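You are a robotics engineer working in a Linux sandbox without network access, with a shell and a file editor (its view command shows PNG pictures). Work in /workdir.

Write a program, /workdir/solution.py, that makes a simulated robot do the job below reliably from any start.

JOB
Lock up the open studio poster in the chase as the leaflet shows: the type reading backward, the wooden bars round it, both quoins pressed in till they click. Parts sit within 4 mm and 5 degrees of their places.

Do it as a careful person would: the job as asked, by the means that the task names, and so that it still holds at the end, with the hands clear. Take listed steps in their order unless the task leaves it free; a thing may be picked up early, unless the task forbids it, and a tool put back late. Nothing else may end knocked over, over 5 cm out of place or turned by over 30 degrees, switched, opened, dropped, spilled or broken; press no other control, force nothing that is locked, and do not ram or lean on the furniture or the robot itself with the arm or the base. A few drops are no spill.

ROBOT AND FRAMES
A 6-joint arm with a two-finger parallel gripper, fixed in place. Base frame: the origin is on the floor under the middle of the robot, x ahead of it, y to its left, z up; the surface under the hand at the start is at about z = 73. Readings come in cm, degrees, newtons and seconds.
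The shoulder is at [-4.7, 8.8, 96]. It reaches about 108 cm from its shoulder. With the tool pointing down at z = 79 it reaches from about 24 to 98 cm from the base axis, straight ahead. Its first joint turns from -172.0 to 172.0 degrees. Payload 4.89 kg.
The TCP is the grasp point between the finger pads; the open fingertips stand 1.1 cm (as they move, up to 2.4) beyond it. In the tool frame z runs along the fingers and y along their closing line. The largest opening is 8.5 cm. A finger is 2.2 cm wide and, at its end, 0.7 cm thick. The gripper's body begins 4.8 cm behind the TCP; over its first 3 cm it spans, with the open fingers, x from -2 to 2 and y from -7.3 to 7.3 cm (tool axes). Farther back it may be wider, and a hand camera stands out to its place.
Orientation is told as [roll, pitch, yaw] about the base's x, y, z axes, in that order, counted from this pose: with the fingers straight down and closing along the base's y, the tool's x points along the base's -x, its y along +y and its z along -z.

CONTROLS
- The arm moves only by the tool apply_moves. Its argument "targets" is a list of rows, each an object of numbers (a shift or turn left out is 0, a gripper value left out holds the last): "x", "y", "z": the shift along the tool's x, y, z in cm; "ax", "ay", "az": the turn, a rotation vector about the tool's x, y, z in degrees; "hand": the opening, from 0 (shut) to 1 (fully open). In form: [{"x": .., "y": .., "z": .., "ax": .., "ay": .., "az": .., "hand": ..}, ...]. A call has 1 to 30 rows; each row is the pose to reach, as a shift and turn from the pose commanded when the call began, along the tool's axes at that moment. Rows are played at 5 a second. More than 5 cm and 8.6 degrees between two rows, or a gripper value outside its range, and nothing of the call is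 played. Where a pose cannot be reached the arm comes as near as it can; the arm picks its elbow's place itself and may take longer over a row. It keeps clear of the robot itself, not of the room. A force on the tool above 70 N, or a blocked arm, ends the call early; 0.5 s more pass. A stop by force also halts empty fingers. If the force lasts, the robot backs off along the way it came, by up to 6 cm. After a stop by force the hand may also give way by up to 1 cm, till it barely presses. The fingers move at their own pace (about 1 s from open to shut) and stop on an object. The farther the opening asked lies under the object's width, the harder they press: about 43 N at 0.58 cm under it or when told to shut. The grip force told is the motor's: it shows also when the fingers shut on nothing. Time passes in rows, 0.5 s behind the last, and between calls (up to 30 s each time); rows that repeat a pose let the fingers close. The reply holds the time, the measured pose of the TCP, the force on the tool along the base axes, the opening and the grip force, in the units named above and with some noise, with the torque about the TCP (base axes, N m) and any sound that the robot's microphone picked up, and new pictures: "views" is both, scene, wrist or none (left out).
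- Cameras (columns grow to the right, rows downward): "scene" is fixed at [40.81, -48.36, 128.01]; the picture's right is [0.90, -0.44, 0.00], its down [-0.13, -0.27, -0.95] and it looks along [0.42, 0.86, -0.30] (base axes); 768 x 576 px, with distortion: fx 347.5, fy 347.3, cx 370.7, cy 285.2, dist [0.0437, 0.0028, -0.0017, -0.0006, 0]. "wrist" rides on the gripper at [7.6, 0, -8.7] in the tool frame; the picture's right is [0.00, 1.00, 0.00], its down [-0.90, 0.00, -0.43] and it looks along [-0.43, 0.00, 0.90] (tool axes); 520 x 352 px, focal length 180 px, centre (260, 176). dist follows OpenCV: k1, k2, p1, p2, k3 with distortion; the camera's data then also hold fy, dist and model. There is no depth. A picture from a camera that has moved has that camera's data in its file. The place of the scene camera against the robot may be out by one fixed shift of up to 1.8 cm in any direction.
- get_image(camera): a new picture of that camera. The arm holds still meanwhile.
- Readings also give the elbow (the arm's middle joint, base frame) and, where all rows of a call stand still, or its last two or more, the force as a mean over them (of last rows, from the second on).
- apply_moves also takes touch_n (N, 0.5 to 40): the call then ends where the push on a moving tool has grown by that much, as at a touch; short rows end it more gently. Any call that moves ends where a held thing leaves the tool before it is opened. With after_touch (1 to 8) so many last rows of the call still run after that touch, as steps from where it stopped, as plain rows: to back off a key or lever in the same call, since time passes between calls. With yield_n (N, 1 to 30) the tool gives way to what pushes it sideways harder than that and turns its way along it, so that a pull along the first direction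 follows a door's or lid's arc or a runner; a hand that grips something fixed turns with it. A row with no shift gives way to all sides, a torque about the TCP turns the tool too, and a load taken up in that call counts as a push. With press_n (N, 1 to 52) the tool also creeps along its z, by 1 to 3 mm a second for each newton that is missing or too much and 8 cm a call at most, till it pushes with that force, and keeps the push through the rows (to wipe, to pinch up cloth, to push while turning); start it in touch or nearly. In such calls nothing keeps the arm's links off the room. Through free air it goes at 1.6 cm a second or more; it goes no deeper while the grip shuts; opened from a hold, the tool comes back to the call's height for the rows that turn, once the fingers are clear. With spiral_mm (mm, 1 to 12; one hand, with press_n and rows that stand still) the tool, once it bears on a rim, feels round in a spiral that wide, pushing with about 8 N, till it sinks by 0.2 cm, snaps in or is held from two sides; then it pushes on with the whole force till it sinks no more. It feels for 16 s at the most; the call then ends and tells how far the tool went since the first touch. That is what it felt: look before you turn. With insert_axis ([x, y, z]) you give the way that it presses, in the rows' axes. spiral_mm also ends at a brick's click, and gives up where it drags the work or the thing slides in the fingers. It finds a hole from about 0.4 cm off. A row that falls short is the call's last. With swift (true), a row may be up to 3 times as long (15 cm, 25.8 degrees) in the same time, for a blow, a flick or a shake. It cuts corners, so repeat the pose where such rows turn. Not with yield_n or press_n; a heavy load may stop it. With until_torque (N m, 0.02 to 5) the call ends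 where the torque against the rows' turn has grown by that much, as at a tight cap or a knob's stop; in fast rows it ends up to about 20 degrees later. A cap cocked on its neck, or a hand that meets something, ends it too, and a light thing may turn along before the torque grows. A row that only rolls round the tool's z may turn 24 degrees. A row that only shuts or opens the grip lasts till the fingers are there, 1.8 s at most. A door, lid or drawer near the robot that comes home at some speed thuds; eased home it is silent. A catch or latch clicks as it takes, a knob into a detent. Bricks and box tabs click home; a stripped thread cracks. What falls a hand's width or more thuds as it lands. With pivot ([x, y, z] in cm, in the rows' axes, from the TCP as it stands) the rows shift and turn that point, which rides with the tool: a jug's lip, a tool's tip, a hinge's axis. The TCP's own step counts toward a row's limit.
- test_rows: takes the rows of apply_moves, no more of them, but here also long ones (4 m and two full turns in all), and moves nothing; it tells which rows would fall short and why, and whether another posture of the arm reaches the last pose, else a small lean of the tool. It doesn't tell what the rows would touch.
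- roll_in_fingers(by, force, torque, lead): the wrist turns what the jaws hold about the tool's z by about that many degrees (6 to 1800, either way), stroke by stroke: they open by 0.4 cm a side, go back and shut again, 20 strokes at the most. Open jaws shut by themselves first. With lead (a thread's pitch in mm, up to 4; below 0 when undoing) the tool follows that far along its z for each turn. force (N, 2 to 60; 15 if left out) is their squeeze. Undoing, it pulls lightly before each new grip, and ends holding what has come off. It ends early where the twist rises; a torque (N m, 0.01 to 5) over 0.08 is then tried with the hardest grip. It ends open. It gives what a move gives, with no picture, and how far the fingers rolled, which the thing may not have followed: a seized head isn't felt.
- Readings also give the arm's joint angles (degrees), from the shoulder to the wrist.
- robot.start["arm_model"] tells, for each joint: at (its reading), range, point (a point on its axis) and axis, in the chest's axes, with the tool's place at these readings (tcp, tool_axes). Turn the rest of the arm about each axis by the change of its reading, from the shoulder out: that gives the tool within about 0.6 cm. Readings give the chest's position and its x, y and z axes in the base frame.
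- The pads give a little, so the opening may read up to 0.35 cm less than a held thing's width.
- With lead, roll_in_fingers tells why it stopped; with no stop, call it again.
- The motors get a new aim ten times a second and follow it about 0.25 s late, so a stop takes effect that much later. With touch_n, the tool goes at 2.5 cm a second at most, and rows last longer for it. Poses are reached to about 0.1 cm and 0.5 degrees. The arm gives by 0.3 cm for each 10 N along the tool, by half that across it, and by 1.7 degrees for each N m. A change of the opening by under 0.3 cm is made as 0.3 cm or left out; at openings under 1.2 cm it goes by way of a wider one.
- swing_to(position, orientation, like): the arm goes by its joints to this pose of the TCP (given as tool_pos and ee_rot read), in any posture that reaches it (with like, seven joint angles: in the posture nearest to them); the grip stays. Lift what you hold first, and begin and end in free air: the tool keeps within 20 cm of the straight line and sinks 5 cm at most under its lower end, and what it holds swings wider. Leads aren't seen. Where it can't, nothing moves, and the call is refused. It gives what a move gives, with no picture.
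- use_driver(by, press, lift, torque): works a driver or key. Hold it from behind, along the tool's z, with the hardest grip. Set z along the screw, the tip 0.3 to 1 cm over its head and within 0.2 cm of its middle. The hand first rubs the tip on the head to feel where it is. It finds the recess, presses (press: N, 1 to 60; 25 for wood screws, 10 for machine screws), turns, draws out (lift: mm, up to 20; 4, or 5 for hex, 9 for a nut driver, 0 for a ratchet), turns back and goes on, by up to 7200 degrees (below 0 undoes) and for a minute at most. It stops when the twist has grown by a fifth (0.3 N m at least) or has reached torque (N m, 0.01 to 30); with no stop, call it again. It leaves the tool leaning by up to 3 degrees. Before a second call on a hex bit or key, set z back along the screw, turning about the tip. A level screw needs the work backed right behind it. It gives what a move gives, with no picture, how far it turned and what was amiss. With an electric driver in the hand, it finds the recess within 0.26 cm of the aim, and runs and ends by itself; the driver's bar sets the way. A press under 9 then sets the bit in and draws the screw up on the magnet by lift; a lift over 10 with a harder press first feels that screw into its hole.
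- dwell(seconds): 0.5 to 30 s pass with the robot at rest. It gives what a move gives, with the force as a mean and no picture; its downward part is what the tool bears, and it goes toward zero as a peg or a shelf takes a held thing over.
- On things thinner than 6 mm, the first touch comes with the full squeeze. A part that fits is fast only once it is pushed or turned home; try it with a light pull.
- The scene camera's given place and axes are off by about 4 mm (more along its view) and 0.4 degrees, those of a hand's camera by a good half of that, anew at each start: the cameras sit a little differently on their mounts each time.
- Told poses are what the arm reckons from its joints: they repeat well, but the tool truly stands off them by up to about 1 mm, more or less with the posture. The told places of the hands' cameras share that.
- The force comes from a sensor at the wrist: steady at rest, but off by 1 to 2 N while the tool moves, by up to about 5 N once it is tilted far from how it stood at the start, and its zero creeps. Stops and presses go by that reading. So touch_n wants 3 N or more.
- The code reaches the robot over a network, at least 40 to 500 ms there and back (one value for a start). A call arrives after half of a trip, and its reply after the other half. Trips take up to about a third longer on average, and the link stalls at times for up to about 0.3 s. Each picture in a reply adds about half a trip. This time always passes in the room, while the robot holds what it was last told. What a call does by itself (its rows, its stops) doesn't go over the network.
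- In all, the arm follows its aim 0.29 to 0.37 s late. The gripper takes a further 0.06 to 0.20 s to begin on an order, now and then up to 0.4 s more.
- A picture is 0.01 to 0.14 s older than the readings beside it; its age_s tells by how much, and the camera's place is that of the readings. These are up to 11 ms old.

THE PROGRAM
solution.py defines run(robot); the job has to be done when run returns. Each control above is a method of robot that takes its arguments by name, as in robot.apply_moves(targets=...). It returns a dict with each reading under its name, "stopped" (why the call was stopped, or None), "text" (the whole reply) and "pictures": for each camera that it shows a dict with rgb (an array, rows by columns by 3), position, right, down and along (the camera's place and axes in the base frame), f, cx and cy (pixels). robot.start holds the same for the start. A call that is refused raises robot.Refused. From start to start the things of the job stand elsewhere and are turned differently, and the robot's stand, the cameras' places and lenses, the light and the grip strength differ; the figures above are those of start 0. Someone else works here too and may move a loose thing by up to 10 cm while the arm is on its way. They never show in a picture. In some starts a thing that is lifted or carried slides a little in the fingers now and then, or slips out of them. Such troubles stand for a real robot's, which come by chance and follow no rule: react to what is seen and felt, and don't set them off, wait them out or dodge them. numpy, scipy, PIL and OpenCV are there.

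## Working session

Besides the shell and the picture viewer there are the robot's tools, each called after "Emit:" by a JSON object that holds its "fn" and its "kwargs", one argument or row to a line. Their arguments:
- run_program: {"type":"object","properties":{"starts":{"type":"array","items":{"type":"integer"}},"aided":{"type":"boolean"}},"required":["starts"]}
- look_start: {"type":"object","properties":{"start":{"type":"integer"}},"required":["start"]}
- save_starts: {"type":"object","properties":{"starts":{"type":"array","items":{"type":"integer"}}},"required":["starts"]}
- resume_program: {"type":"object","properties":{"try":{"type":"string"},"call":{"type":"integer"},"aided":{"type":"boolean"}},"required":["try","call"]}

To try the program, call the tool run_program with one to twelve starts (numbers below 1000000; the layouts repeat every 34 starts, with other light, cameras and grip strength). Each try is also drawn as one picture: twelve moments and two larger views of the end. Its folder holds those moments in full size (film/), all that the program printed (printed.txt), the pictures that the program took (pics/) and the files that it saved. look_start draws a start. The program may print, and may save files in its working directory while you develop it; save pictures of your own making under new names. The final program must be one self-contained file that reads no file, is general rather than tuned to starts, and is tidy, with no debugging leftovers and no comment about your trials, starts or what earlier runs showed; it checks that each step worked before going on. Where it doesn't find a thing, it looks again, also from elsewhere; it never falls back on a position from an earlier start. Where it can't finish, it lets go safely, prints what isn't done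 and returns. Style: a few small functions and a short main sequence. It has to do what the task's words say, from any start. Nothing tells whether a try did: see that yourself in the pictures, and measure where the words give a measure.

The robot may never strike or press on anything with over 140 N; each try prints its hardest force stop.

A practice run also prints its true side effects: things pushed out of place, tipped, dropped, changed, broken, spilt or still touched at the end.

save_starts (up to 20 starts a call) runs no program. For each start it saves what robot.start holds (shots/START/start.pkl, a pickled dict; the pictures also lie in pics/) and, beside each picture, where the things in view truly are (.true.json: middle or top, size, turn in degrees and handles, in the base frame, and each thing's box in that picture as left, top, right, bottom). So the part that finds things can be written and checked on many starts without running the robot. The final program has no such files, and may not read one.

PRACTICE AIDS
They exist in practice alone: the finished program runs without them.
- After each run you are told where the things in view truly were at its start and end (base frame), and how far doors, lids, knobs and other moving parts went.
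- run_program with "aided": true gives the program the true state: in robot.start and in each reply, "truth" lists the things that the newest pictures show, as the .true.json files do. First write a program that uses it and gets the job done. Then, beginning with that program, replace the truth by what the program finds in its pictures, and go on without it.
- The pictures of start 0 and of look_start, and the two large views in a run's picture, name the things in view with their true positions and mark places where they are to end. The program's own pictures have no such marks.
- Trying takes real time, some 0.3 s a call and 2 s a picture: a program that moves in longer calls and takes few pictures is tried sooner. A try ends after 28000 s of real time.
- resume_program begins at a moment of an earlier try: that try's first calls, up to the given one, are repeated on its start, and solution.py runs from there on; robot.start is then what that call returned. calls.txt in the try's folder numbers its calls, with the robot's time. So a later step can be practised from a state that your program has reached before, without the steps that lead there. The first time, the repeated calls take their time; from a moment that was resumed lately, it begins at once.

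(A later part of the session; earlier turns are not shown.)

```bash
cd /workdir && cat src/c_vision.py src/d_parts.py
```

```text
# ---------------------------------------------------------------- pictures

NOMINAL_MOUNT = pose(-7.6, 0, 8.7, pitch=-25.5) @ np.array([[0.0, 1, 0, 0], [1, 0, 0, 0], [0, 0, -1, 0], [0, 0, 0, 1]])


def hand_boxes(opening):
    """Boxes in the hand frame that hold the fingers, their links and the gripper's body."""
    tip, boxes = tip_length(opening), [((-2, -7.3, 4.8), (2, 7.3, 8))]
    for inner, outer, half, z0, z1 in ((0, 0.65, PAD, 0, 0.55), (0, 1.4, PAD, 0.55, 4), (-0.3, 3.5, 1.9, 3.7, 9)):
        for side in (-1, 1):
            y0, y1 = sorted((side * (opening / 2 + inner), side * (opening / 2 + outer)))
            boxes.append(((-half, y0, z0 - tip), (half, y1, z1 - tip)))
    return np.array(boxes)


def warmth(rgb):
    return np.log((rgb[..., 0] + 6.0) / (rgb[..., 2] + 6.0))


def sample(image, uv):
    uv = np.nan_to_num(uv, nan=-99).astype(np.float32)
    return cv2.remap(image, uv[..., 0], uv[..., 1], cv2.INTER_LINEAR)


class View:
    """A picture of the hand's camera, placed by the arm's own reading and the camera's mount."""

    def __init__(self, arm, mount):
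        picture = arm.reply["pictures"]["wrist"]
        self.rgb, self.hand, self.mount = picture["rgb"].astype(np.float32), arm.hand, mount
        self.focal, self.centre = picture["f"], np.array([picture["cx"], picture["cy"]]) - 0.5
        self.free = np.zeros(self.rgb.shape[:2], np.float32)
        self.free[2:-2, 2:-2] = 1
        for box in hand_boxes(arm.opening) + [[-0.08] * 3, [0.08] * 3]:
            cv2.fillConvexPoly(self.free, self.outline(self.hand, box).round().astype(np.int32), 0)

    @property
    def eye(self):
        return (self.hand @ self.mount)[:3, 3]

    def project(self, points):
        seen = apply(inv(self.hand @ self.mount), points)
        return self.focal * seen[..., :2] / np.maximum(seen[..., 2:], 0.5) + self.centre

    def outline(self, T, box):
        return cv2.convexHull(self.project(apply(T, corners(box))).astype(np.float32))[:, 0]

    def on_level(self, uv, z):
        """Where the rays through some pixels meet a level plane."""
        rays = np.c_[(uv - self.centre) / self.focal, np.ones(len(uv))] @ (self.hand @ self.mount)[:3, :3].T
        return self.eye + rays * ((z - self.eye[2]) / np.minimum(rays[:, 2:], -0.05))


def plan_grid(frame, half_x, half_y, cell):
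    """A regular grid of points in a frame's xy plane: x along the columns, y along the rows."""
    x, y = np.meshgrid(np.arange(-half_x, half_x + cell / 2, cell), np.arange(-half_y, half_y + cell / 2, cell))
    return apply(frame, np.dstack([x, y, 0 * x]))


def hidden(points, eye, boxes, backed):
    """Which points have one of the boxes between them and the eye or, where `backed`, behind them."""
    rays = (eye - points)[:, None] + 1e-9
    a, b = (boxes[:, 0] + 0.01 - points[:, None]) / rays, (boxes[:, 1] - 0.01 - points[:, None]) / rays
    enter, leave = np.minimum(a, b).max(2), np.maximum(a, b).min(2)
    return ((leave > enter) & ((leave > 0) | backed[:, None])).any(1)


def find_edges(view, image, shape, T, reach, wanted):
    """Match a shape's outlines with steps in an image: model points, the pixels found and the outlines' normals."""
    eye = apply(inv(T), view.eye)
    facing_a, facing_b = (((eye - shape.points) * normals).sum(1) > 0 for normals in (shape.faces_a, shape.faces_b))
    keep = (facing_a != facing_b) & wanted & ~hidden(shape.points, eye, shape.boxes, shape.signs > 0)
    points, tangents, outward = shape.points[keep], shape.tangents[keep], (shape.faces_a + shape.faces_b)[keep]
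    if not len(points):
        return points, points[:, :2], points[:, :2], 0
    uv = view.project(apply(T, points))
    along = view.project(apply(T, points + 0.01 * tangents)) - uv
    along /= np.linalg.norm(along, axis=1, keepdims=True) + 1e-9
    normal = along[:, ::-1] * [1, -1]
    normal *= np.sign(((view.project(apply(T, points + 0.01 * outward)) - uv) * normal).sum(1, keepdims=True))
    offsets = np.arange(-reach - 0.5, reach + 0.6, 0.25)
    lines = uv[:, None] + normal[:, None] * offsets[:, None]
    profile = sum(sample(image, lines + along[:, None] * s) for s in (-1, 0, 1)) / 3
    steps = np.maximum((profile[:, :-4] - profile[:, 4:]) * shape.signs[keep, None], 0)
    peak = (steps * (1 - 0.4 * (offsets[2:-2] / reach) ** 2)).argmax(1)
    weights = np.maximum(steps - 0.6 * steps[np.arange(len(peak)), peak, None], 0) * (abs(np.arange(steps.shape[1]) - peak[:, None]) < 6)
    found = uv + normal * ((weights @ offsets[2:-2]) / (weights.sum(1) + 1e-9))[:, None]
    in_sight = sample(view.free, lines).min(1) > 0.99
    good = in_sight & (steps.max(1) > 5) & (peak > 0) & (peak < steps.shape[1] - 1)
    return points[good], found[good], normal[good], in_sight.sum()


def fit_edges(views, images, shape, place, spread, reaches, wanted=True):
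    """Adjust the parameters of place(), a pose, till the shape's outlines lie on the images' edges.

    Returns the pose and the share of the outlines in sight that then lie on an edge.
    """
    values, share = np.zeros(len(spread)), 0.0
    for reach in reaches:
        T = place(values)
        matches = [find_edges(view, image, shape, T, reach, wanted) for view, image in zip(views, images)]
        if sum(len(match[0]) for match in matches) < 8:
            return T, 0.0

        def misses(trial):
            T = place(trial)
            return np.concatenate([((view.project(apply(T, points)) - found) * normal).sum(1)
                                   for view, (points, found, normal, _) in zip(views, matches)] + [0.3 * trial / spread])
        result = least_squares(misses, values, loss="cauchy", f_scale=reach / 4, x_scale=spread, max_nfev=8)
        values = result.x
        share = (abs(result.fun[:-len(values)]) < 0.8).sum() / sum(match[3] for match in matches)
    return place(values), share


# ---------------------------------------------------------------- finding the chase

def table_bearing(scene):
    """The direction in which the fixed camera sees the blue table."""
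    points = plan_grid(pose(z=73), 120, 120, 1.5).reshape(-1, 3)
    points = points[(abs(np.hypot(*points[:, :2].T) - 85) < 35) & ((points - scene["position"]) @ scene["along"] > 10)]
    seen = (points - scene["position"]) @ np.array([scene["right"], scene["down"], scene["along"]]).T
    uv = scene["f"] * seen[:, :2] / seen[:, 2:] + [scene["cx"], scene["cy"]]
    rgb = sample(scene["rgb"].astype(np.float32), uv[None])[0]
    points, blueness = points[rgb.sum(1) > 90], -warmth(rgb[rgb.sum(1) > 90])
    x, y = points[blueness > np.percentile(blueness, 88) - 0.07, :2].mean(0) - BASE_AXIS
    return np.degrees(np.arctan2(y, x))


def best_match(view, features, template, frame, turns):
    """Search the level of a frame, round its origin, for a template with cells of 0.5 cm. Returns a pose and a score."""
    matches = []
    for turn in turns:
        grid = plan_grid(frame @ pose(yaw=turn), 45, 45, 0.5)
        plan = sample(features.astype(np.float32), view.project(grid))
        plan[::2, ::2] += 0.05  # a blank area must not match
        scores = cv2.matchTemplate(plan, template.astype(np.float32), cv2.TM_CCOEFF_NORMED)
        row, column = np.unravel_index(scores.argmax(), scores.shape)
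        middle = grid[row + template.shape[0] // 2, column + template.shape[1] // 2]
        matches.append((pose(*middle, unpose(frame)[3] + turn), scores.max()))
    return max(matches, key=lambda match: match[1])


def spot_chase(view):
    """Search a picture for a dark frame round a pale bed on the blue table."""
    local = abs(plan_grid(pose(), OUTER_X + 1.5, OUTER_Y + 1.5, 0.5))
    inside, within = ((local[..., 0] < x) & (local[..., 1] < y) for x, y in ((HALF_X, HALF_Y), (OUTER_X, OUTER_Y)))
    template = np.dstack([np.select([inside, within], [0.4, -0.6]), np.where(within, 0, -0.9)])
    features = np.dstack([np.log(view.rgb.mean(2) + 6), 2 * warmth(view.rgb)])
    frame = pose(*view.hand[:2, 3], TABLE_Z + BED + 0.8, unpose(view.hand)[3] - 90)
    chase, score = best_match(view, features, template, frame, range(-88, 90, 4))
    return raised(chase, -0.8), score


def spot_leaflet(view, maps, chase):
    """Search a picture for the foot of the leaflet, a long white edge on the blue table behind the chase."""
    x, y, _ = plan_grid(pose(), LEAFLET.size[0] / 2 + 3, 2, 0.5).transpose(2, 0, 1)
    template = np.sign(y) * (abs(x) < LEAFLET.size[0] / 2) - 2.0 * (abs(x) > LEAFLET.size[0] / 2) * (y > 0)
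    paper = maps["grey"] * (view.rgb.mean(2) > np.median(view.rgb.mean(2)[maps["table"] > 0.9]))
    return best_match(view, paper - maps["table"], template, chase @ pose(y=50, z=-BED), range(-40, 41, 2))


def darkness(view):
    return cv2.GaussianBlur(255 - view.rgb.mean(2), (0, 0), 0.5)


def chase_outlines():
    """The chase's edge samples that lie on its inner or outer contours, not on seams between its boxes."""
    (x, y, z), level = abs(CHASE.points).T, CHASE.tangents[:, 2] == 0
    ribs_and_ends = (x < HALF_X + 0.01) & (y < HALF_Y + 0.01) & (CHASE.points[:, 1] > 0.1 - HALF_Y)
    outer = (np.isclose(x, OUTER_X) | np.isclose(y, OUTER_Y)) & (z > 0)
    return level & (outer | ribs_and_ends | np.isclose(y, HALF_Y) & (x < HALF_X))


def fit_chase(views, rough):
    """Fit the chase's place and turn on the table, and with several views also the mount of the camera.

    Shadows of the walls make false fits, so the places round the best fit are tried as well.
    Returns the share of the outline that was found, the chase's pose and the mount.
    """
    images = [darkness(view) for view in views]
    spread = np.array([2, 2, 4] + [0.3, 0.3, 0.3, 0.4, 0.4, 0.4] * (len(views) > 1))

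    def fit(start):
        def place(values):
            for view in views:
                view.mount = NOMINAL_MOUNT @ pose(*values[3:])
            return start @ pose(values[0], values[1], 0, values[2])
        chase, share = fit_edges(views, images, CHASE, place, spread, (8, 6, 4, 3, 2, 2), chase_outlines())
        return share, chase, views[0].mount
    best = fit(rough)
    for _ in range(2):
        best = max([best] + [fit(best[1] @ pose(x, y)) for x, y in ((0, -1), (0, 1), (-1, 0), (1, 0))], key=lambda result: result[0])
    return best


# ---------------------------------------------------------------- finding the parts

HUES = {"table": (-0.18, -0.14), "grey": (0.02, 0.01), "wood": (0.22, 0.44), "red": (0.51, 0.30), "brown": (0.23, 0.19),
        "brass": (0.32, 1.0)}
CONTRASTS = {"wood": (1, 0, -1), "red": (1, -1.5, 0.5), "brown": (1.6, -2.2, 0.6), "brass": (0, 1, -1)}
CELL = 0.25


class Part:
    """A shape at a pose; `examined` if views from two sides have shown how it lies."""

    def __init__(self, shape, T):
        self.shape, self.T, self.examined = shape, T, False

    @property
    def middle(self):
        return apply(self.T, [0, 0, self.shape.size[2] / 2])

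    @property
    def corners(self):
        return apply(self.T, self.shape.corners)

    @property
    def points(self):
        return apply(self.T, self.shape.points)

    def lies_on(self, level):
        return abs(self.corners[:, 2].min() - level) < 0.01 and abs(self.T[2, :3]).max() > 0.9999

    def is_at(self, T, distance, angle=4):
        offset = unpose(inv(T) @ self.T)
        turn = wrap(offset[3], 180 if self.shape.symmetric else 360)
        return np.hypot(*offset[:2]) < distance and abs(offset[2]) < 0.5 and abs(turn) < angle and abs(offset[4:]).max() < 8

    def covers(self, point, margin=0.0):
        outline = cv2.convexHull(self.corners[:, :2].astype(np.float32))
        return cv2.pointPolygonTest(outline, (float(point[0]), float(point[1])), True) > -margin

    def overlaps(self, other):
        return self.covers(other.middle, 0.6) or other.covers(self.middle, 0.6)


def gap(points, parts):
    """The least distance between some points and some parts, counted up to 3 cm."""
    least = 3.0
    for part in parts:
        local = apply(inv(part.T), points[points[:, 2] < part.corners[:, 2].max() + 3])
        for low, high in part.shape.solids:
            least = np.linalg.norm(np.maximum(np.maximum(low - local, local - high), 0), axis=1).min(initial=least)
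    return least


def hues(rgb):
    return -np.diff(np.log(rgb + 6), axis=-1)


def contrast(view, colour):
    """An image in which things of a colour are brighter than what is likely to lie round them."""
    balance = np.exp([-view.white[0], 0, view.white[1]])
    return cv2.GaussianBlur(view.rgb @ (balance * CONTRASTS[colour]).astype(np.float32), (0, 0), 0.5)


def even_contrast(view, colour):
    """The same, but with the faces of brass alike, which range from nearly black to glaring white."""
    image = contrast(view, colour)
    if colour == "brass":
        image = np.minimum(100 * image / (cv2.GaussianBlur(view.rgb[..., 1], (0, 0), 0.5) + 8) + 50 * view.maps["glare"], 45)
    return image


def colour_maps(view):
    """For each colour, how surely each pixel shows it."""
    hue = hues(cv2.GaussianBlur(view.rgb, (0, 0), 0.6)) - view.white
    distances = ((hue[..., None, :] - np.array(list(HUES.values()), np.float32)) ** 2).sum(-1)
    weights = np.exp((distances.min(-1, keepdims=True) - distances) / 0.01)
    maps = dict(zip(HUES, (weights * view.free[..., None] / weights.sum(-1, keepdims=True)).astype(np.float32).transpose(2, 0, 1).copy()))
    warm = contrast(view, "wood")
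    inked = maps["wood"] * np.clip(2 - 3 * warm / np.maximum(cv2.dilate(warm, np.ones((7, 7))), 1), 0, 1)
    glare = np.clip((view.rgb[..., 1] - 205) / 20, 0, 1) * cv2.dilate(cv2.erode(maps["brass"], np.ones((2, 2))), np.ones((31, 31)))
    brass = cv2.morphologyEx(np.maximum(maps["brass"], glare), cv2.MORPH_CLOSE, np.ones((5, 5)))
    return dict(maps, wood=maps["wood"] - inked, ink=maps["grey"] + maps["brown"] + inked, brass=brass, glare=glare, seen=view.free)


def resting(shape, roll=0.0, pitch=0.0):
    """The pose of a shape that lies on one of its faces, centred on the origin."""
    points = apply(pose(roll=roll, pitch=pitch), shape.corners)
    return pose(*-(points.min(0) + points.max(0))[:2] / 2, -points[:, 2].min(), 0, pitch, roll)


@functools.cache
def templates(shape, roll):
    """Top views of a resting shape at many turns: its poses, and where its own colour, its letter and its surroundings show."""
    half = int(np.hypot(*shape.size[:2]) / 2 / CELL) + 4
    turns = np.arange(0, 180 if shape.symmetric and not roll else 360, 5 if half < 25 else 2)
    poses, pictures = [pose(yaw=turn) @ resting(shape, roll) for turn in turns], []
    for T in poses:
        def pixels(points):
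            return ((apply(T, points)[:, :2] / CELL + half + 0.5) * 4 - 0.5).round().astype(np.int32)
        body, letter = np.zeros((2, 8 * half + 4, 8 * half + 4), np.float32)
        for box in shape.boxes:
            cv2.fillConvexPoly(body, cv2.convexHull(pixels(corners(box))), 1)
        faces = [16 * body / body.sum(), letter]
        if shape.letter:
            cv2.fillPoly(letter, [pixels(np.c_[ring, 0 * ring[:, 0]]) for ring in shape.letter], 1)
            faces = [8 * face / face.sum() for face in (body - letter, letter)]
        rim = cv2.dilate(body, cv2.getStructuringElement(cv2.MORPH_ELLIPSE, (25, 25))) - body
        pictures.append(cv2.resize(np.dstack(faces + [rim * 16 / body.sum()]), None, fx=0.25, fy=0.25, interpolation=cv2.INTER_AREA))
    return poses, np.array(pictures)


def spot_shape(plan, shape, roll):
    """Where a plan of colour maps looks like a resting shape: (score, row, column, pose) for each place."""
    poses, pictures = templates(shape, roll)
    half, own, seen = pictures.shape[1] // 2, plan[shape.colour], plan["seen"]
    layers = np.pad(np.dstack([2 * own - seen, 2 * plan["ink"] - seen, -0.3 * own]), [(half, half), (half, half), (0, 0)])
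    likely = (cv2.blur(plan["table"], (41, 41)) > 0.15) & (cv2.blur(own, (17, 17) if shape.letter else (5, 5)) > (0.1 if shape.letter else 0.7))
    rows, columns = np.nonzero(likely) if half < 25 else 2 * np.array(np.nonzero(likely[::2, ::2]))
    if not len(rows):
        return []
    windows = np.lib.stride_tricks.sliding_window_view(layers, pictures.shape[1:])[:, :, 0]
    scores = np.vstack([windows[rows[i:i + 200], columns[i:i + 200]].reshape(-1, pictures[0].size) @ pictures.reshape(len(poses), -1).T
                        for i in range(0, len(rows), 200)])
    best, found = scores.max(1), []
    while best.max() > (0.25 if half < 25 else 0.02):
        i = best.argmax()
        found.append((best[i], rows[i], columns[i], poses[scores[i].argmax()]))
        best[np.hypot(rows - rows[i], columns - columns[i]) < 6] = 0
    return found


def guess_parts(view, level):
    """Rough poses, with scores, of the parts that lie on the open table: upright or, a quoin, also on its side."""
    reach, guesses = 1.2 * (view.eye[2] - level), []
    uv = view.project(plan_grid(pose(*view.hand[:2, 3], level + 1.6), reach, reach, CELL))
    plan = {name: sample(image, uv) for name, image in view.maps.items()}
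    for shape, roll in [(shape, 0) for shape in SHAPES] + [(QUOIN, 90)]:
        for score, row, column, T in spot_shape(plan, shape, roll):
            height = 2.2 if shape.letter else Part(shape, T).middle[2] + 0.2
            x, y, _ = view.on_level(uv[row, column][None], level + height)[0]
            if np.hypot(x - view.eye[0], y - view.eye[1]) < reach:
                guesses.append((score, Part(shape, pose(x, y, level) @ T)))
    return sorted(guesses, key=lambda guess: -guess[0])


def fit_part(views, part, place, spread, reaches=(5, 3, 2), wanted=True, imaging=even_contrast):
    """Sharpen a part's pose by its edges. Returns the share of its outline that was found."""
    images = [imaging(view, part.shape.colour) for view in views]
    part.T, share = fit_edges(views, images, part.shape, place, np.array(spread), reaches, wanted)
    return share


def fit_lying(views, part, **options):
    """Shift and turn a part on its level."""
    spot = pose(*part.middle)
    rest = inv(spot) @ part.T
    return fit_part(views, part, lambda v: spot @ pose(v[0], v[1], 0, v[2]) @ rest, [1, 1, 6], **options)


def fit_freely(views, part):
    """Shift, lift, turn and tilt a part. A long one is not rolled, since that hardly shows."""
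    start, rolls = part.T, part.shape.size[0] < 10
    return fit_part(views, part, lambda v: start @ pose(*v[:5], v[5] * rolls), [1, 1, 1, 6, 8, 8], (8, 6, 4, 3, 2))


def spot_parts(view, level):
    """The parts that a picture shows on the table. Of those that would take the same room, the best fit counts."""
    fitted, parts = [], []
    for score, part in guess_parts(view, level):
        if sum(other.overlaps(part) for _, other in fitted) < 4:
            fitted.append((fit_lying([view], part) + score / 2, part))
    for score, part in sorted(fitted, key=lambda pair: -pair[0]):
        if score > 0.8 and not any(other.overlaps(part) for other in parts):
            parts.append(part)
    return parts


# ---------------------------------------------------------------- finding a part that may lie anyhow

CUBE = Rotation.create_group("O").as_matrix()


@functools.cache
def skin(shape):
    """Points spread over a shape's surface, the area round each as an outward vector, and which of them are inked."""
    points, areas = [], []
    for box, axis, side in itertools.product(shape.boxes, range(3), (0, 1)):
        counts = np.where(np.arange(3) == axis, 1, np.ceil((box[1] - box[0]) / (shape.size.prod() ** (1 / 3) / 6))).astype(int)
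        cell = (box[1] - box[0]) / counts
        for index in np.ndindex(*counts):
            point = box[0] + cell * (index + np.where(np.arange(3) == axis, side, 0.5))
            if sum(np.all((low - 0.01 < point) & (point < high + 0.01)) for low, high in shape.boxes) == 1:
                points.append(point)
                areas.append(np.eye(3)[axis] * (2 * side - 1) * cell.prod() / cell[axis])
    inked = np.array([area[2] > 0 and sum(cv2.pointPolygonTest(ring.astype(np.float32), (x, y), False) > 0 for ring in shape.letter) == 1
                      for (x, y, _), area in zip(points, areas)])
    flanks = (shape.signs < 0) & (shape.faces_b[:, 2] > 0)
    return (np.vstack([points + inked[:, None] * [0, 0, RELIEF], shape.points[flanks] - [0, 0, RELIEF / 2]]),
            np.vstack([areas, shape.faces_a[flanks] * RELIEF / 3]), np.r_[inked, np.ones(flanks.sum(), bool)])


def explained(view, parts):
    """How well each pixel is accounted for by the table, the grey chase, some known parts or the room beyond the table."""
    names, drawn = ["table", "ink", "wood", "red", "brown", "brass", "seen"], np.full(view.free.shape, 6, np.uint8)
    table = cv2.findNonZero(cv2.erode(np.uint8(view.maps["table"] > 0.9), np.ones((3, 3))))
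    if table is not None:
        cv2.fillConvexPoly(drawn, cv2.convexHull(table), 0)
    for part in sorted(parts, key=lambda part: -np.linalg.norm(part.middle - view.eye)):
        for box in part.shape.boxes if part.shape.colour in names else ():
            cv2.fillConvexPoly(drawn, view.outline(part.T, box).round().astype(np.int32), names.index(part.shape.colour))
        for z in (0, RELIEF) if part.shape.letter and part.T[:3, 2] @ (view.eye - part.middle) > 0 else ():
            rings = [view.project(apply(part.T, np.insert(ring, 2, part.shape.size[2] + z, 1))) for ring in part.shape.letter]
            cv2.fillPoly(drawn, [ring.round().astype(np.int32) for ring in rings], 1)
    maps = dict(view.maps, table=view.maps["table"] + view.maps["grey"])
    return np.minimum(sum(maps[name] * cv2.dilate(np.float32(drawn == i), np.ones((3, 3))) for i, name in enumerate(names)), 1)


class Search:
    """Weighs many poses of a shape at once by what they add to the known things in some views."""

    def __init__(self, views, shape, others, level):
        self.views, self.shape, self.origin = views, shape, views[0].eye[:2] - 60
        self.gains = [[view.maps[name] - known for name in (shape.colour, "ink")] for view in views for known in [explained(view, others)]]
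        self.floor = np.full((600, 600), level, np.float32)
        tops = [apply(part.T, corners(box)) for part in others for box in part.shape.solids]
        for top in sorted(tops, key=lambda top: top[:, 2].max()):
            cv2.fillConvexPoly(self.floor, cv2.convexHull(((top[:, :2] - self.origin) * 5).round().astype(np.int32)), top[:, 2].max())
        self.floor = cv2.erode(self.floor, np.ones((3, 3)))

    def settle(self, turns, middles):
        """The poses in which the shape, turned so and with its middle over these points, touches what is below."""
        poses = np.tile(np.eye(4), (len(turns), 1, 1))
        poses[:, :3, :3], poses[:, :2, 3] = turns, middles - turns[:, :2, 2] * self.shape.size[2] / 2
        points = poses[:, :3] @ np.insert(np.vstack([skin(self.shape)[0][::2], self.shape.corners]), 3, 1, 1).T
        poses[:, 2, 3] = (sample(self.floor, (points[:, :2].transpose(0, 2, 1) - self.origin) * 5) - points[:, 2]).max(1)
        return poses

    def weigh(self, poses, rigour=1.0):
        """The area that each pose accounts for anew, less a share (`rigour`) of the area where the views speak against it."""
        (points, areas, inked), total = skin(self.shape), 0
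        for view, (plain, ink) in zip(self.views, self.gains):
            relative = (inv(view.hand @ view.mount) @ poses)[:, :3].astype(np.float32)
            seen = relative @ np.insert(points, 3, 1, 1).T.astype(np.float32)
            facing = np.maximum(-(seen * (relative[..., :3] @ areas.T.astype(np.float32))).sum(1), 0) / np.linalg.norm(seen, axis=1)
            uv = (view.focal * seen[:, :2] / np.maximum(seen[:, 2:], 1)).transpose(0, 2, 1) + view.centre.astype(np.float32)
            total = total + (facing * np.maximum(np.where(inked, sample(ink, uv), sample(plain, uv)), -rigour)).sum(1)
        return total / len(self.views)

    def best_poses(self, point, radius):
        """Try poses at random round a point, then ever nearer to the best of them."""
        random = np.random.default_rng(0)

        def varied(turns, sway, spin, flips):
            flipped = np.where(random.random((len(turns), 1, 1)) < flips, turns @ random.choice(CUBE, len(turns)), turns)
            return Rotation.from_rotvec(random.normal(size=(len(turns), 3)) * [sway, sway, spin]).as_matrix() @ flipped
        reach = 2 / np.linalg.norm(self.shape.size)
        poses = self.settle(varied(np.tile(np.eye(3), (5000, 1, 1)), reach, 9, 0.5), point[:2] + random.uniform(-radius, radius, (5000, 2)))
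        scores = self.weigh(poses, 0)
        for count, step in zip((160, 160, 100, 60, 40, 30, 20, 12, 8, 8), np.geomspace(0.8, 0.08, 10)):
            parents = np.repeat(poses[np.argsort(-scores)[:count]], 2400 // count, axis=0)
            middles = parents[:, :2, 3] + parents[:, :2, 2] * self.shape.size[2] / 2 + random.normal(0, step, (len(parents), 2))
            poses = self.settle(varied(parents[:, :3, :3], step * reach, step * reach, 0.2), middles)
            poses[::2400 // count] = parents[::2400 // count]
            scores = self.weigh(poses, min(1, 50 / count)).reshape(count, -1)
            poses, scores = poses.reshape(count, -1, 4, 4)[np.arange(count), scores.argmax(1)], scores.max(1)
        return poses[np.argsort(-scores)]

    def flat_poses(self, T):
        """The best of the poses in which the shape lies on one of its faces, with its edges along those of T."""
        k = abs(T[2, :3]).argmax()
        level = Rotation.align_vectors([[0, 0, np.sign(T[2, k])]], [T[:3, k]])[0].as_matrix() @ T[:3, :3]
        poses = self.settle(level @ CUBE, Part(self.shape, T).middle[:2])
        return poses[np.argsort(-self.weigh(poses))[:8]]


def uppermost(shape, T):
    """Of the poses in which a plain bar looks the same as at T, the most upright one."""
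    middle, turn = pose(z=shape.size[2] / 2), np.eye(4)
    for turn[:3, :3] in sorted(CUBE, key=lambda turn: -T[2, :3] @ turn[:, 2]) if shape.size[0] > 10 else ():
        if np.allclose(abs(turn[:3, :3]) @ shape.size, shape.size):
            return T @ middle @ turn @ inv(middle)
    return T


def locate_part(views, shape, point, radius, others, level):
    """The part of a shape that views from several sides show round a point, on the table or on other things, or None."""
    search, fitted = Search(views, shape, others, level), []
    best = search.best_poses(point, radius)
    for poses, fit, bonus in ((best, fit_freely, 0), (np.vstack([search.flat_poses(T) for T in best[:2]]), fit_lying, 0.15)):
        for part in (Part(shape, uppermost(shape, T)) for T in poses):
            share, gain = fit(views, part), search.weigh(part.T[None])[0] / shape.size[:2].prod()
            if fit is fit_lying or gap(part.points, others) < 0.4:
                fitted.append((share + gain + bonus, share, gain, part))
    _, share, gain, part = max(fitted, key=lambda fit: fit[0])
    dbg("fits", [(round(float(s), 2), round(float(g), 2), unpose(p.T).round(1).tolist()) for _, s, g, p in sorted(fitted, key=lambda f: -f[0])[:3]])
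    return part if share > 0.4 and gain > 0.15 else None
```

```bash
cd /workdir && cat src/e_bench.py
```

```text
# ---------------------------------------------------------------- the bench

def lattice(box, spacing):
    axes = [np.linspace(low, high, int(np.ceil((high - low) / spacing)) + 1) for low, high in zip(*box)]
    return np.array(list(itertools.product(*axes)))


@functools.cache
def hand_points(opening):
    bulk = [((-10.5, -2.8, 7), (0, 2.8, 13)), ((-4, -5, 7.8), (4, 5, 18)), ((-6, -6, 18), (6, 6, 30))]
    return np.vstack([lattice(box, 0.56 if box[0, 2] < 0 else 1.1) for box in hand_boxes(opening)] + [lattice(box, 2.2) for box in bulk])


class Bench:
    """The arm and what is known of the table: the loose parts, the fixed things and the part in the hand."""

    def __init__(self, robot):
        self.arm, self.mount, self.white = Arm(robot), NOMINAL_MOUNT, None
        self.chase, self.table = None, TABLE_Z
        self.loose, self.fixed, self.leaflet, self.held, self.thwarted = [], [], [], None, []
        self.bare = np.zeros(plan_grid(pose(), 60, 40, 0.5).shape[:2], np.uint8)

    def body(self, hand, opening=OPEN):
        """Points all over the hand and what it holds."""
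        points = hand_points(round(opening, 1))
        if self.held:
            points = np.vstack([points, apply(self.held.T, self.held.shape.corners)])
        return apply(hand, points)

    def room(self, hand, opening, but=None):
        """How far the hand at a pose stays from everything; none at all if it cannot be there."""
        points = apply(hand, hand_points(round(opening, 1)))
        if not reachable(hand) or points[:, 2].min() < self.table + 0.1 or gap(points, self.leaflet) < 1.2:
            return 0.0
        return gap(points, [part for part in self.loose + self.fixed if part is not but])

    def shifted(self, T, x, y):
        """A pose moved along the axes of the chase."""
        return self.chase @ pose(x, y) @ inv(self.chase) @ T

    def lifted(self, hand):
        return raised(hand, max(0.0, self.table + 3.8 - self.body(hand, self.arm.grip)[:, 2].min()))

    def passes(self, way):
        """Whether a way of poses stays within reach and off the leaflet."""
        hands = [pose(*values) for a, b in zip(way, way[1:]) for values in np.linspace(unwound(a), unwound(b), 16)[1:-1]]
        return all(reachable(hand, 1.5) and gap(self.body(hand), self.leaflet) > 1 for hand in hands)

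    def ways(self, first, last):
        """Ways between two poses: straight, then by detours ever nearer the robot."""
        yield [first, last]
        for front, narrowing in ((4, 0), (4, -0.1), (14, 0.3)) if self.leaflet else ():
            places = [(hand, *(inv(self.chase) @ hand)[:2, 3]) for hand in (first, last)]
            yield [first, *[raised(self.shifted(hand, -narrowing * x, -max(0, y + front)), 1) for hand, x, y in places], last]

    def go(self, goal, grip=None, **options):
        """Travel to a pose, over the parts and in front of the leaflet."""
        ways = list(self.ways(self.lifted(self.arm.aim), self.lifted(goal)))
        way = next(filter(self.passes, ways), ways[-1])
        dbg_if(len(way) > 2, "detour", [w is way for w in ways], self.passes(way))
        stops = [hand for hand in way if min(abs(hand - other).max() for other in (self.arm.aim, goal)) > 0.05]
        if not (all(self.arm.move(hand) for hand in stops) and self.arm.move(goal, grip, **options)):
            raise Trouble("the arm was held up on its way")

    def picture(self, hand, grip=OPEN):
        self.go(hand, grip, hold=2, views="wrist")
        view = View(self.arm, self.mount)
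        if self.white is not None:
            view.white = self.white
            view.maps = colour_maps(view)
        return view

    def viewpoint(self, point, distance, yaw, pitches=(5, -5, -15, -25, -35)):
        """A pose from which the camera looks down at a point, leaning as far as it must."""
        for pitch in pitches:
            hand = pose(*point, yaw, pitch) @ pose(pitch=-8) @ pose(z=distance) @ pose(7.6, 0, -8.7, pitch=8)
            if self.room(hand, OPEN) > 1:
                return hand

    def pictures(self, aims):
        """Pictures, one after the other, for those arguments of viewpoint() that the hand can follow."""
        return (self.picture(hand) for hand in itertools.starmap(self.viewpoint, aims) if hand is not None)

    def note(self, parts):
        self.loose = [old for old in self.loose if not any(old.overlaps(part) for part in parts)] + parts

    def look(self, hand):
        """Take a picture and bring the knowledge of the loose parts up to date."""
        view = self.picture(hand)
        seen = spot_parts(view, self.table)
        seen = [part for part in seen if np.all(abs(apply(inv(self.chase), part.middle)[:2]) < TABLE_HALF)
                and not any(thing.covers(part.middle) for thing in self.fixed + self.leaflet)]

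        def gone(part):
            uv = view.project(apply(part.T, part.shape.corners.mean(0) + np.array([[-0.3], [0], [0.3]]) * part.shape.size * [1, 0, 0]))
            return sample(view.maps["table"], uv[None]).max() > 0.8
        self.loose = [part for part in self.loose if not gone(part)]
        self.note(seen)
        uv = view.project(plan_grid(self.chase @ pose(z=-BED), 60, 40, 0.5))
        in_sight = (sample(view.free, uv) > 0.99) & (uv[..., 1] < 250)
        self.bare[in_sight] = sample(cv2.medianBlur(view.maps["table"], 5), uv)[in_sight] > 0.5
        return view, seen

    def examine(self, shape, point, radius):
        """Look from three sides for a part of a shape that is not known yet, round a point."""
        point = np.r_[point[:2], self.table + 1]
        hands = [self.viewpoint(point, 18 + radius / 3, bearing(point) + turn, pitches)
                 for turn in range(-120, 121, 30) for pitches in ([25], [5], [-18, -30, -42])]
        stands = [(hand, (hand @ self.mount)[:2, 3], unwound(hand)[3]) for hand in hands if hand is not None]
        yaw_now = unwound(self.arm.aim)[3]

        def merit(trio):
            _, eyes, yaws = zip(*trio)
            return np.sqrt(abs(np.linalg.det(np.diff(eyes, axis=0)))) - abs(np.diff([yaw_now, *yaws])).sum() / 60
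        views = [self.picture(hand) for hand, _, _ in max(itertools.permutations(stands, 3), key=merit, default=[])]
        part = views and locate_part(views, shape, point, radius, self.fixed + self.loose + self.leaflet, self.table)
        dbg("examine", shape.name, [unpose(inv(self.chase) @ p.T).round(1).tolist() for p in [part] if p], part and truth_error(part))
        if part:
            part.examined = True
            self.loose.append(part)

    def survey(self, turn=0):
        """Look over the whole table."""
        for x, y in ((0, -14), (-34, -14), (-34, 4), (-38, 24), (0, 12), (36, 18), (36, 0), (36, -14)):
            for back in (0, 6, 12):
                hand = self.viewpoint(apply(self.chase, [x, y - back, 0]), 27, unpose(self.chase)[3] + 90 - x / 3 + turn)
                if hand is not None:
                    self.look(hand)
                    break
        dbg("survey", len(self.loose), sorted(p.shape.name[-1] if p.shape.letter else p.shape.name[:3] for p in self.loose))


def measure_chase(bench, chase):
    """Feel the height of the chase's bed and calibrate the camera on its outline. Tells whether that worked."""
    bench.go(chase @ pose(z=4, yaw=90), 0)
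    if not bench.arm.feel(chase @ pose(z=1, yaw=90)):
        return False
    chase[2, 3] = bench.arm.hand[2, 3] - tip_length(0)
    views = list(bench.pictures((apply(chase, [x, y, 0]), distance, unpose(chase)[3] + turn, [pitch]) for turn, pitch, x, y, distance in (
        (-35, 0, -3, 0, 20), (25, 15, 0, 0, 17), (60, 5, 13, -6, 19), (70, 5, -13, 0, 19),
        (110, 5, 13, 0, 19), (120, 5, -13, -6, 19), (160, -10, 0, 0, 20), (215, 15, 3, 0, 17))))
    share, chase, mount = fit_chase(views, chase) if len(views) > 4 else (0, None, None)
    dbg("chase", unpose(chase), share, unpose(inv(NOMINAL_MOUNT) @ mount), len(views))
    if share > 0.45:
        bench.chase, bench.table, bench.mount, bench.fixed = chase, chase[2, 3] - BED, mount, [Part(CHASE, chase)]
        bench.white = np.median(hues(sample(views[1].rgb, views[1].project(plan_grid(chase, 6, 4, 1)))), axis=(0, 1))
    return share > 0.45


def find_chase(bench):
    heading = table_bearing(bench.arm.reply["pictures"]["scene"])
    for view in bench.pictures((apply(pose(*BASE_AXIS, TABLE_Z, heading + turn), [distance, 0, 0]), 36, heading + turn)
                               for turn, distance in ((0, 60), (-15, 60), (15, 60), (0, 50), (-40, 55), (40, 55))):
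        chase, score = spot_chase(view)
        share, chase, _ = fit_chase([view], chase)
        if score > 0.5 and share > 0.3 and measure_chase(bench, chase):
            return
    raise Trouble("the chase was not found")


def find_leaflet(bench):
    for view in bench.pictures((apply(bench.chase, [x, y, 0]), 30, unpose(bench.chase)[3] + 90, [-8])
                               for x, y in ((0, 12), (-8, 12), (8, 12), (0, 4))):
        foot, score = spot_leaflet(view, view.maps, bench.chase)
        dbg("leaflet", unpose(inv(bench.chase) @ foot), float(score))
        if score > 0.6:
            bench.leaflet = [Part(LEAFLET, foot @ pose(roll=-LEAFLET_LEAN))]
            return
    raise Trouble("the leaflet was not found")
```

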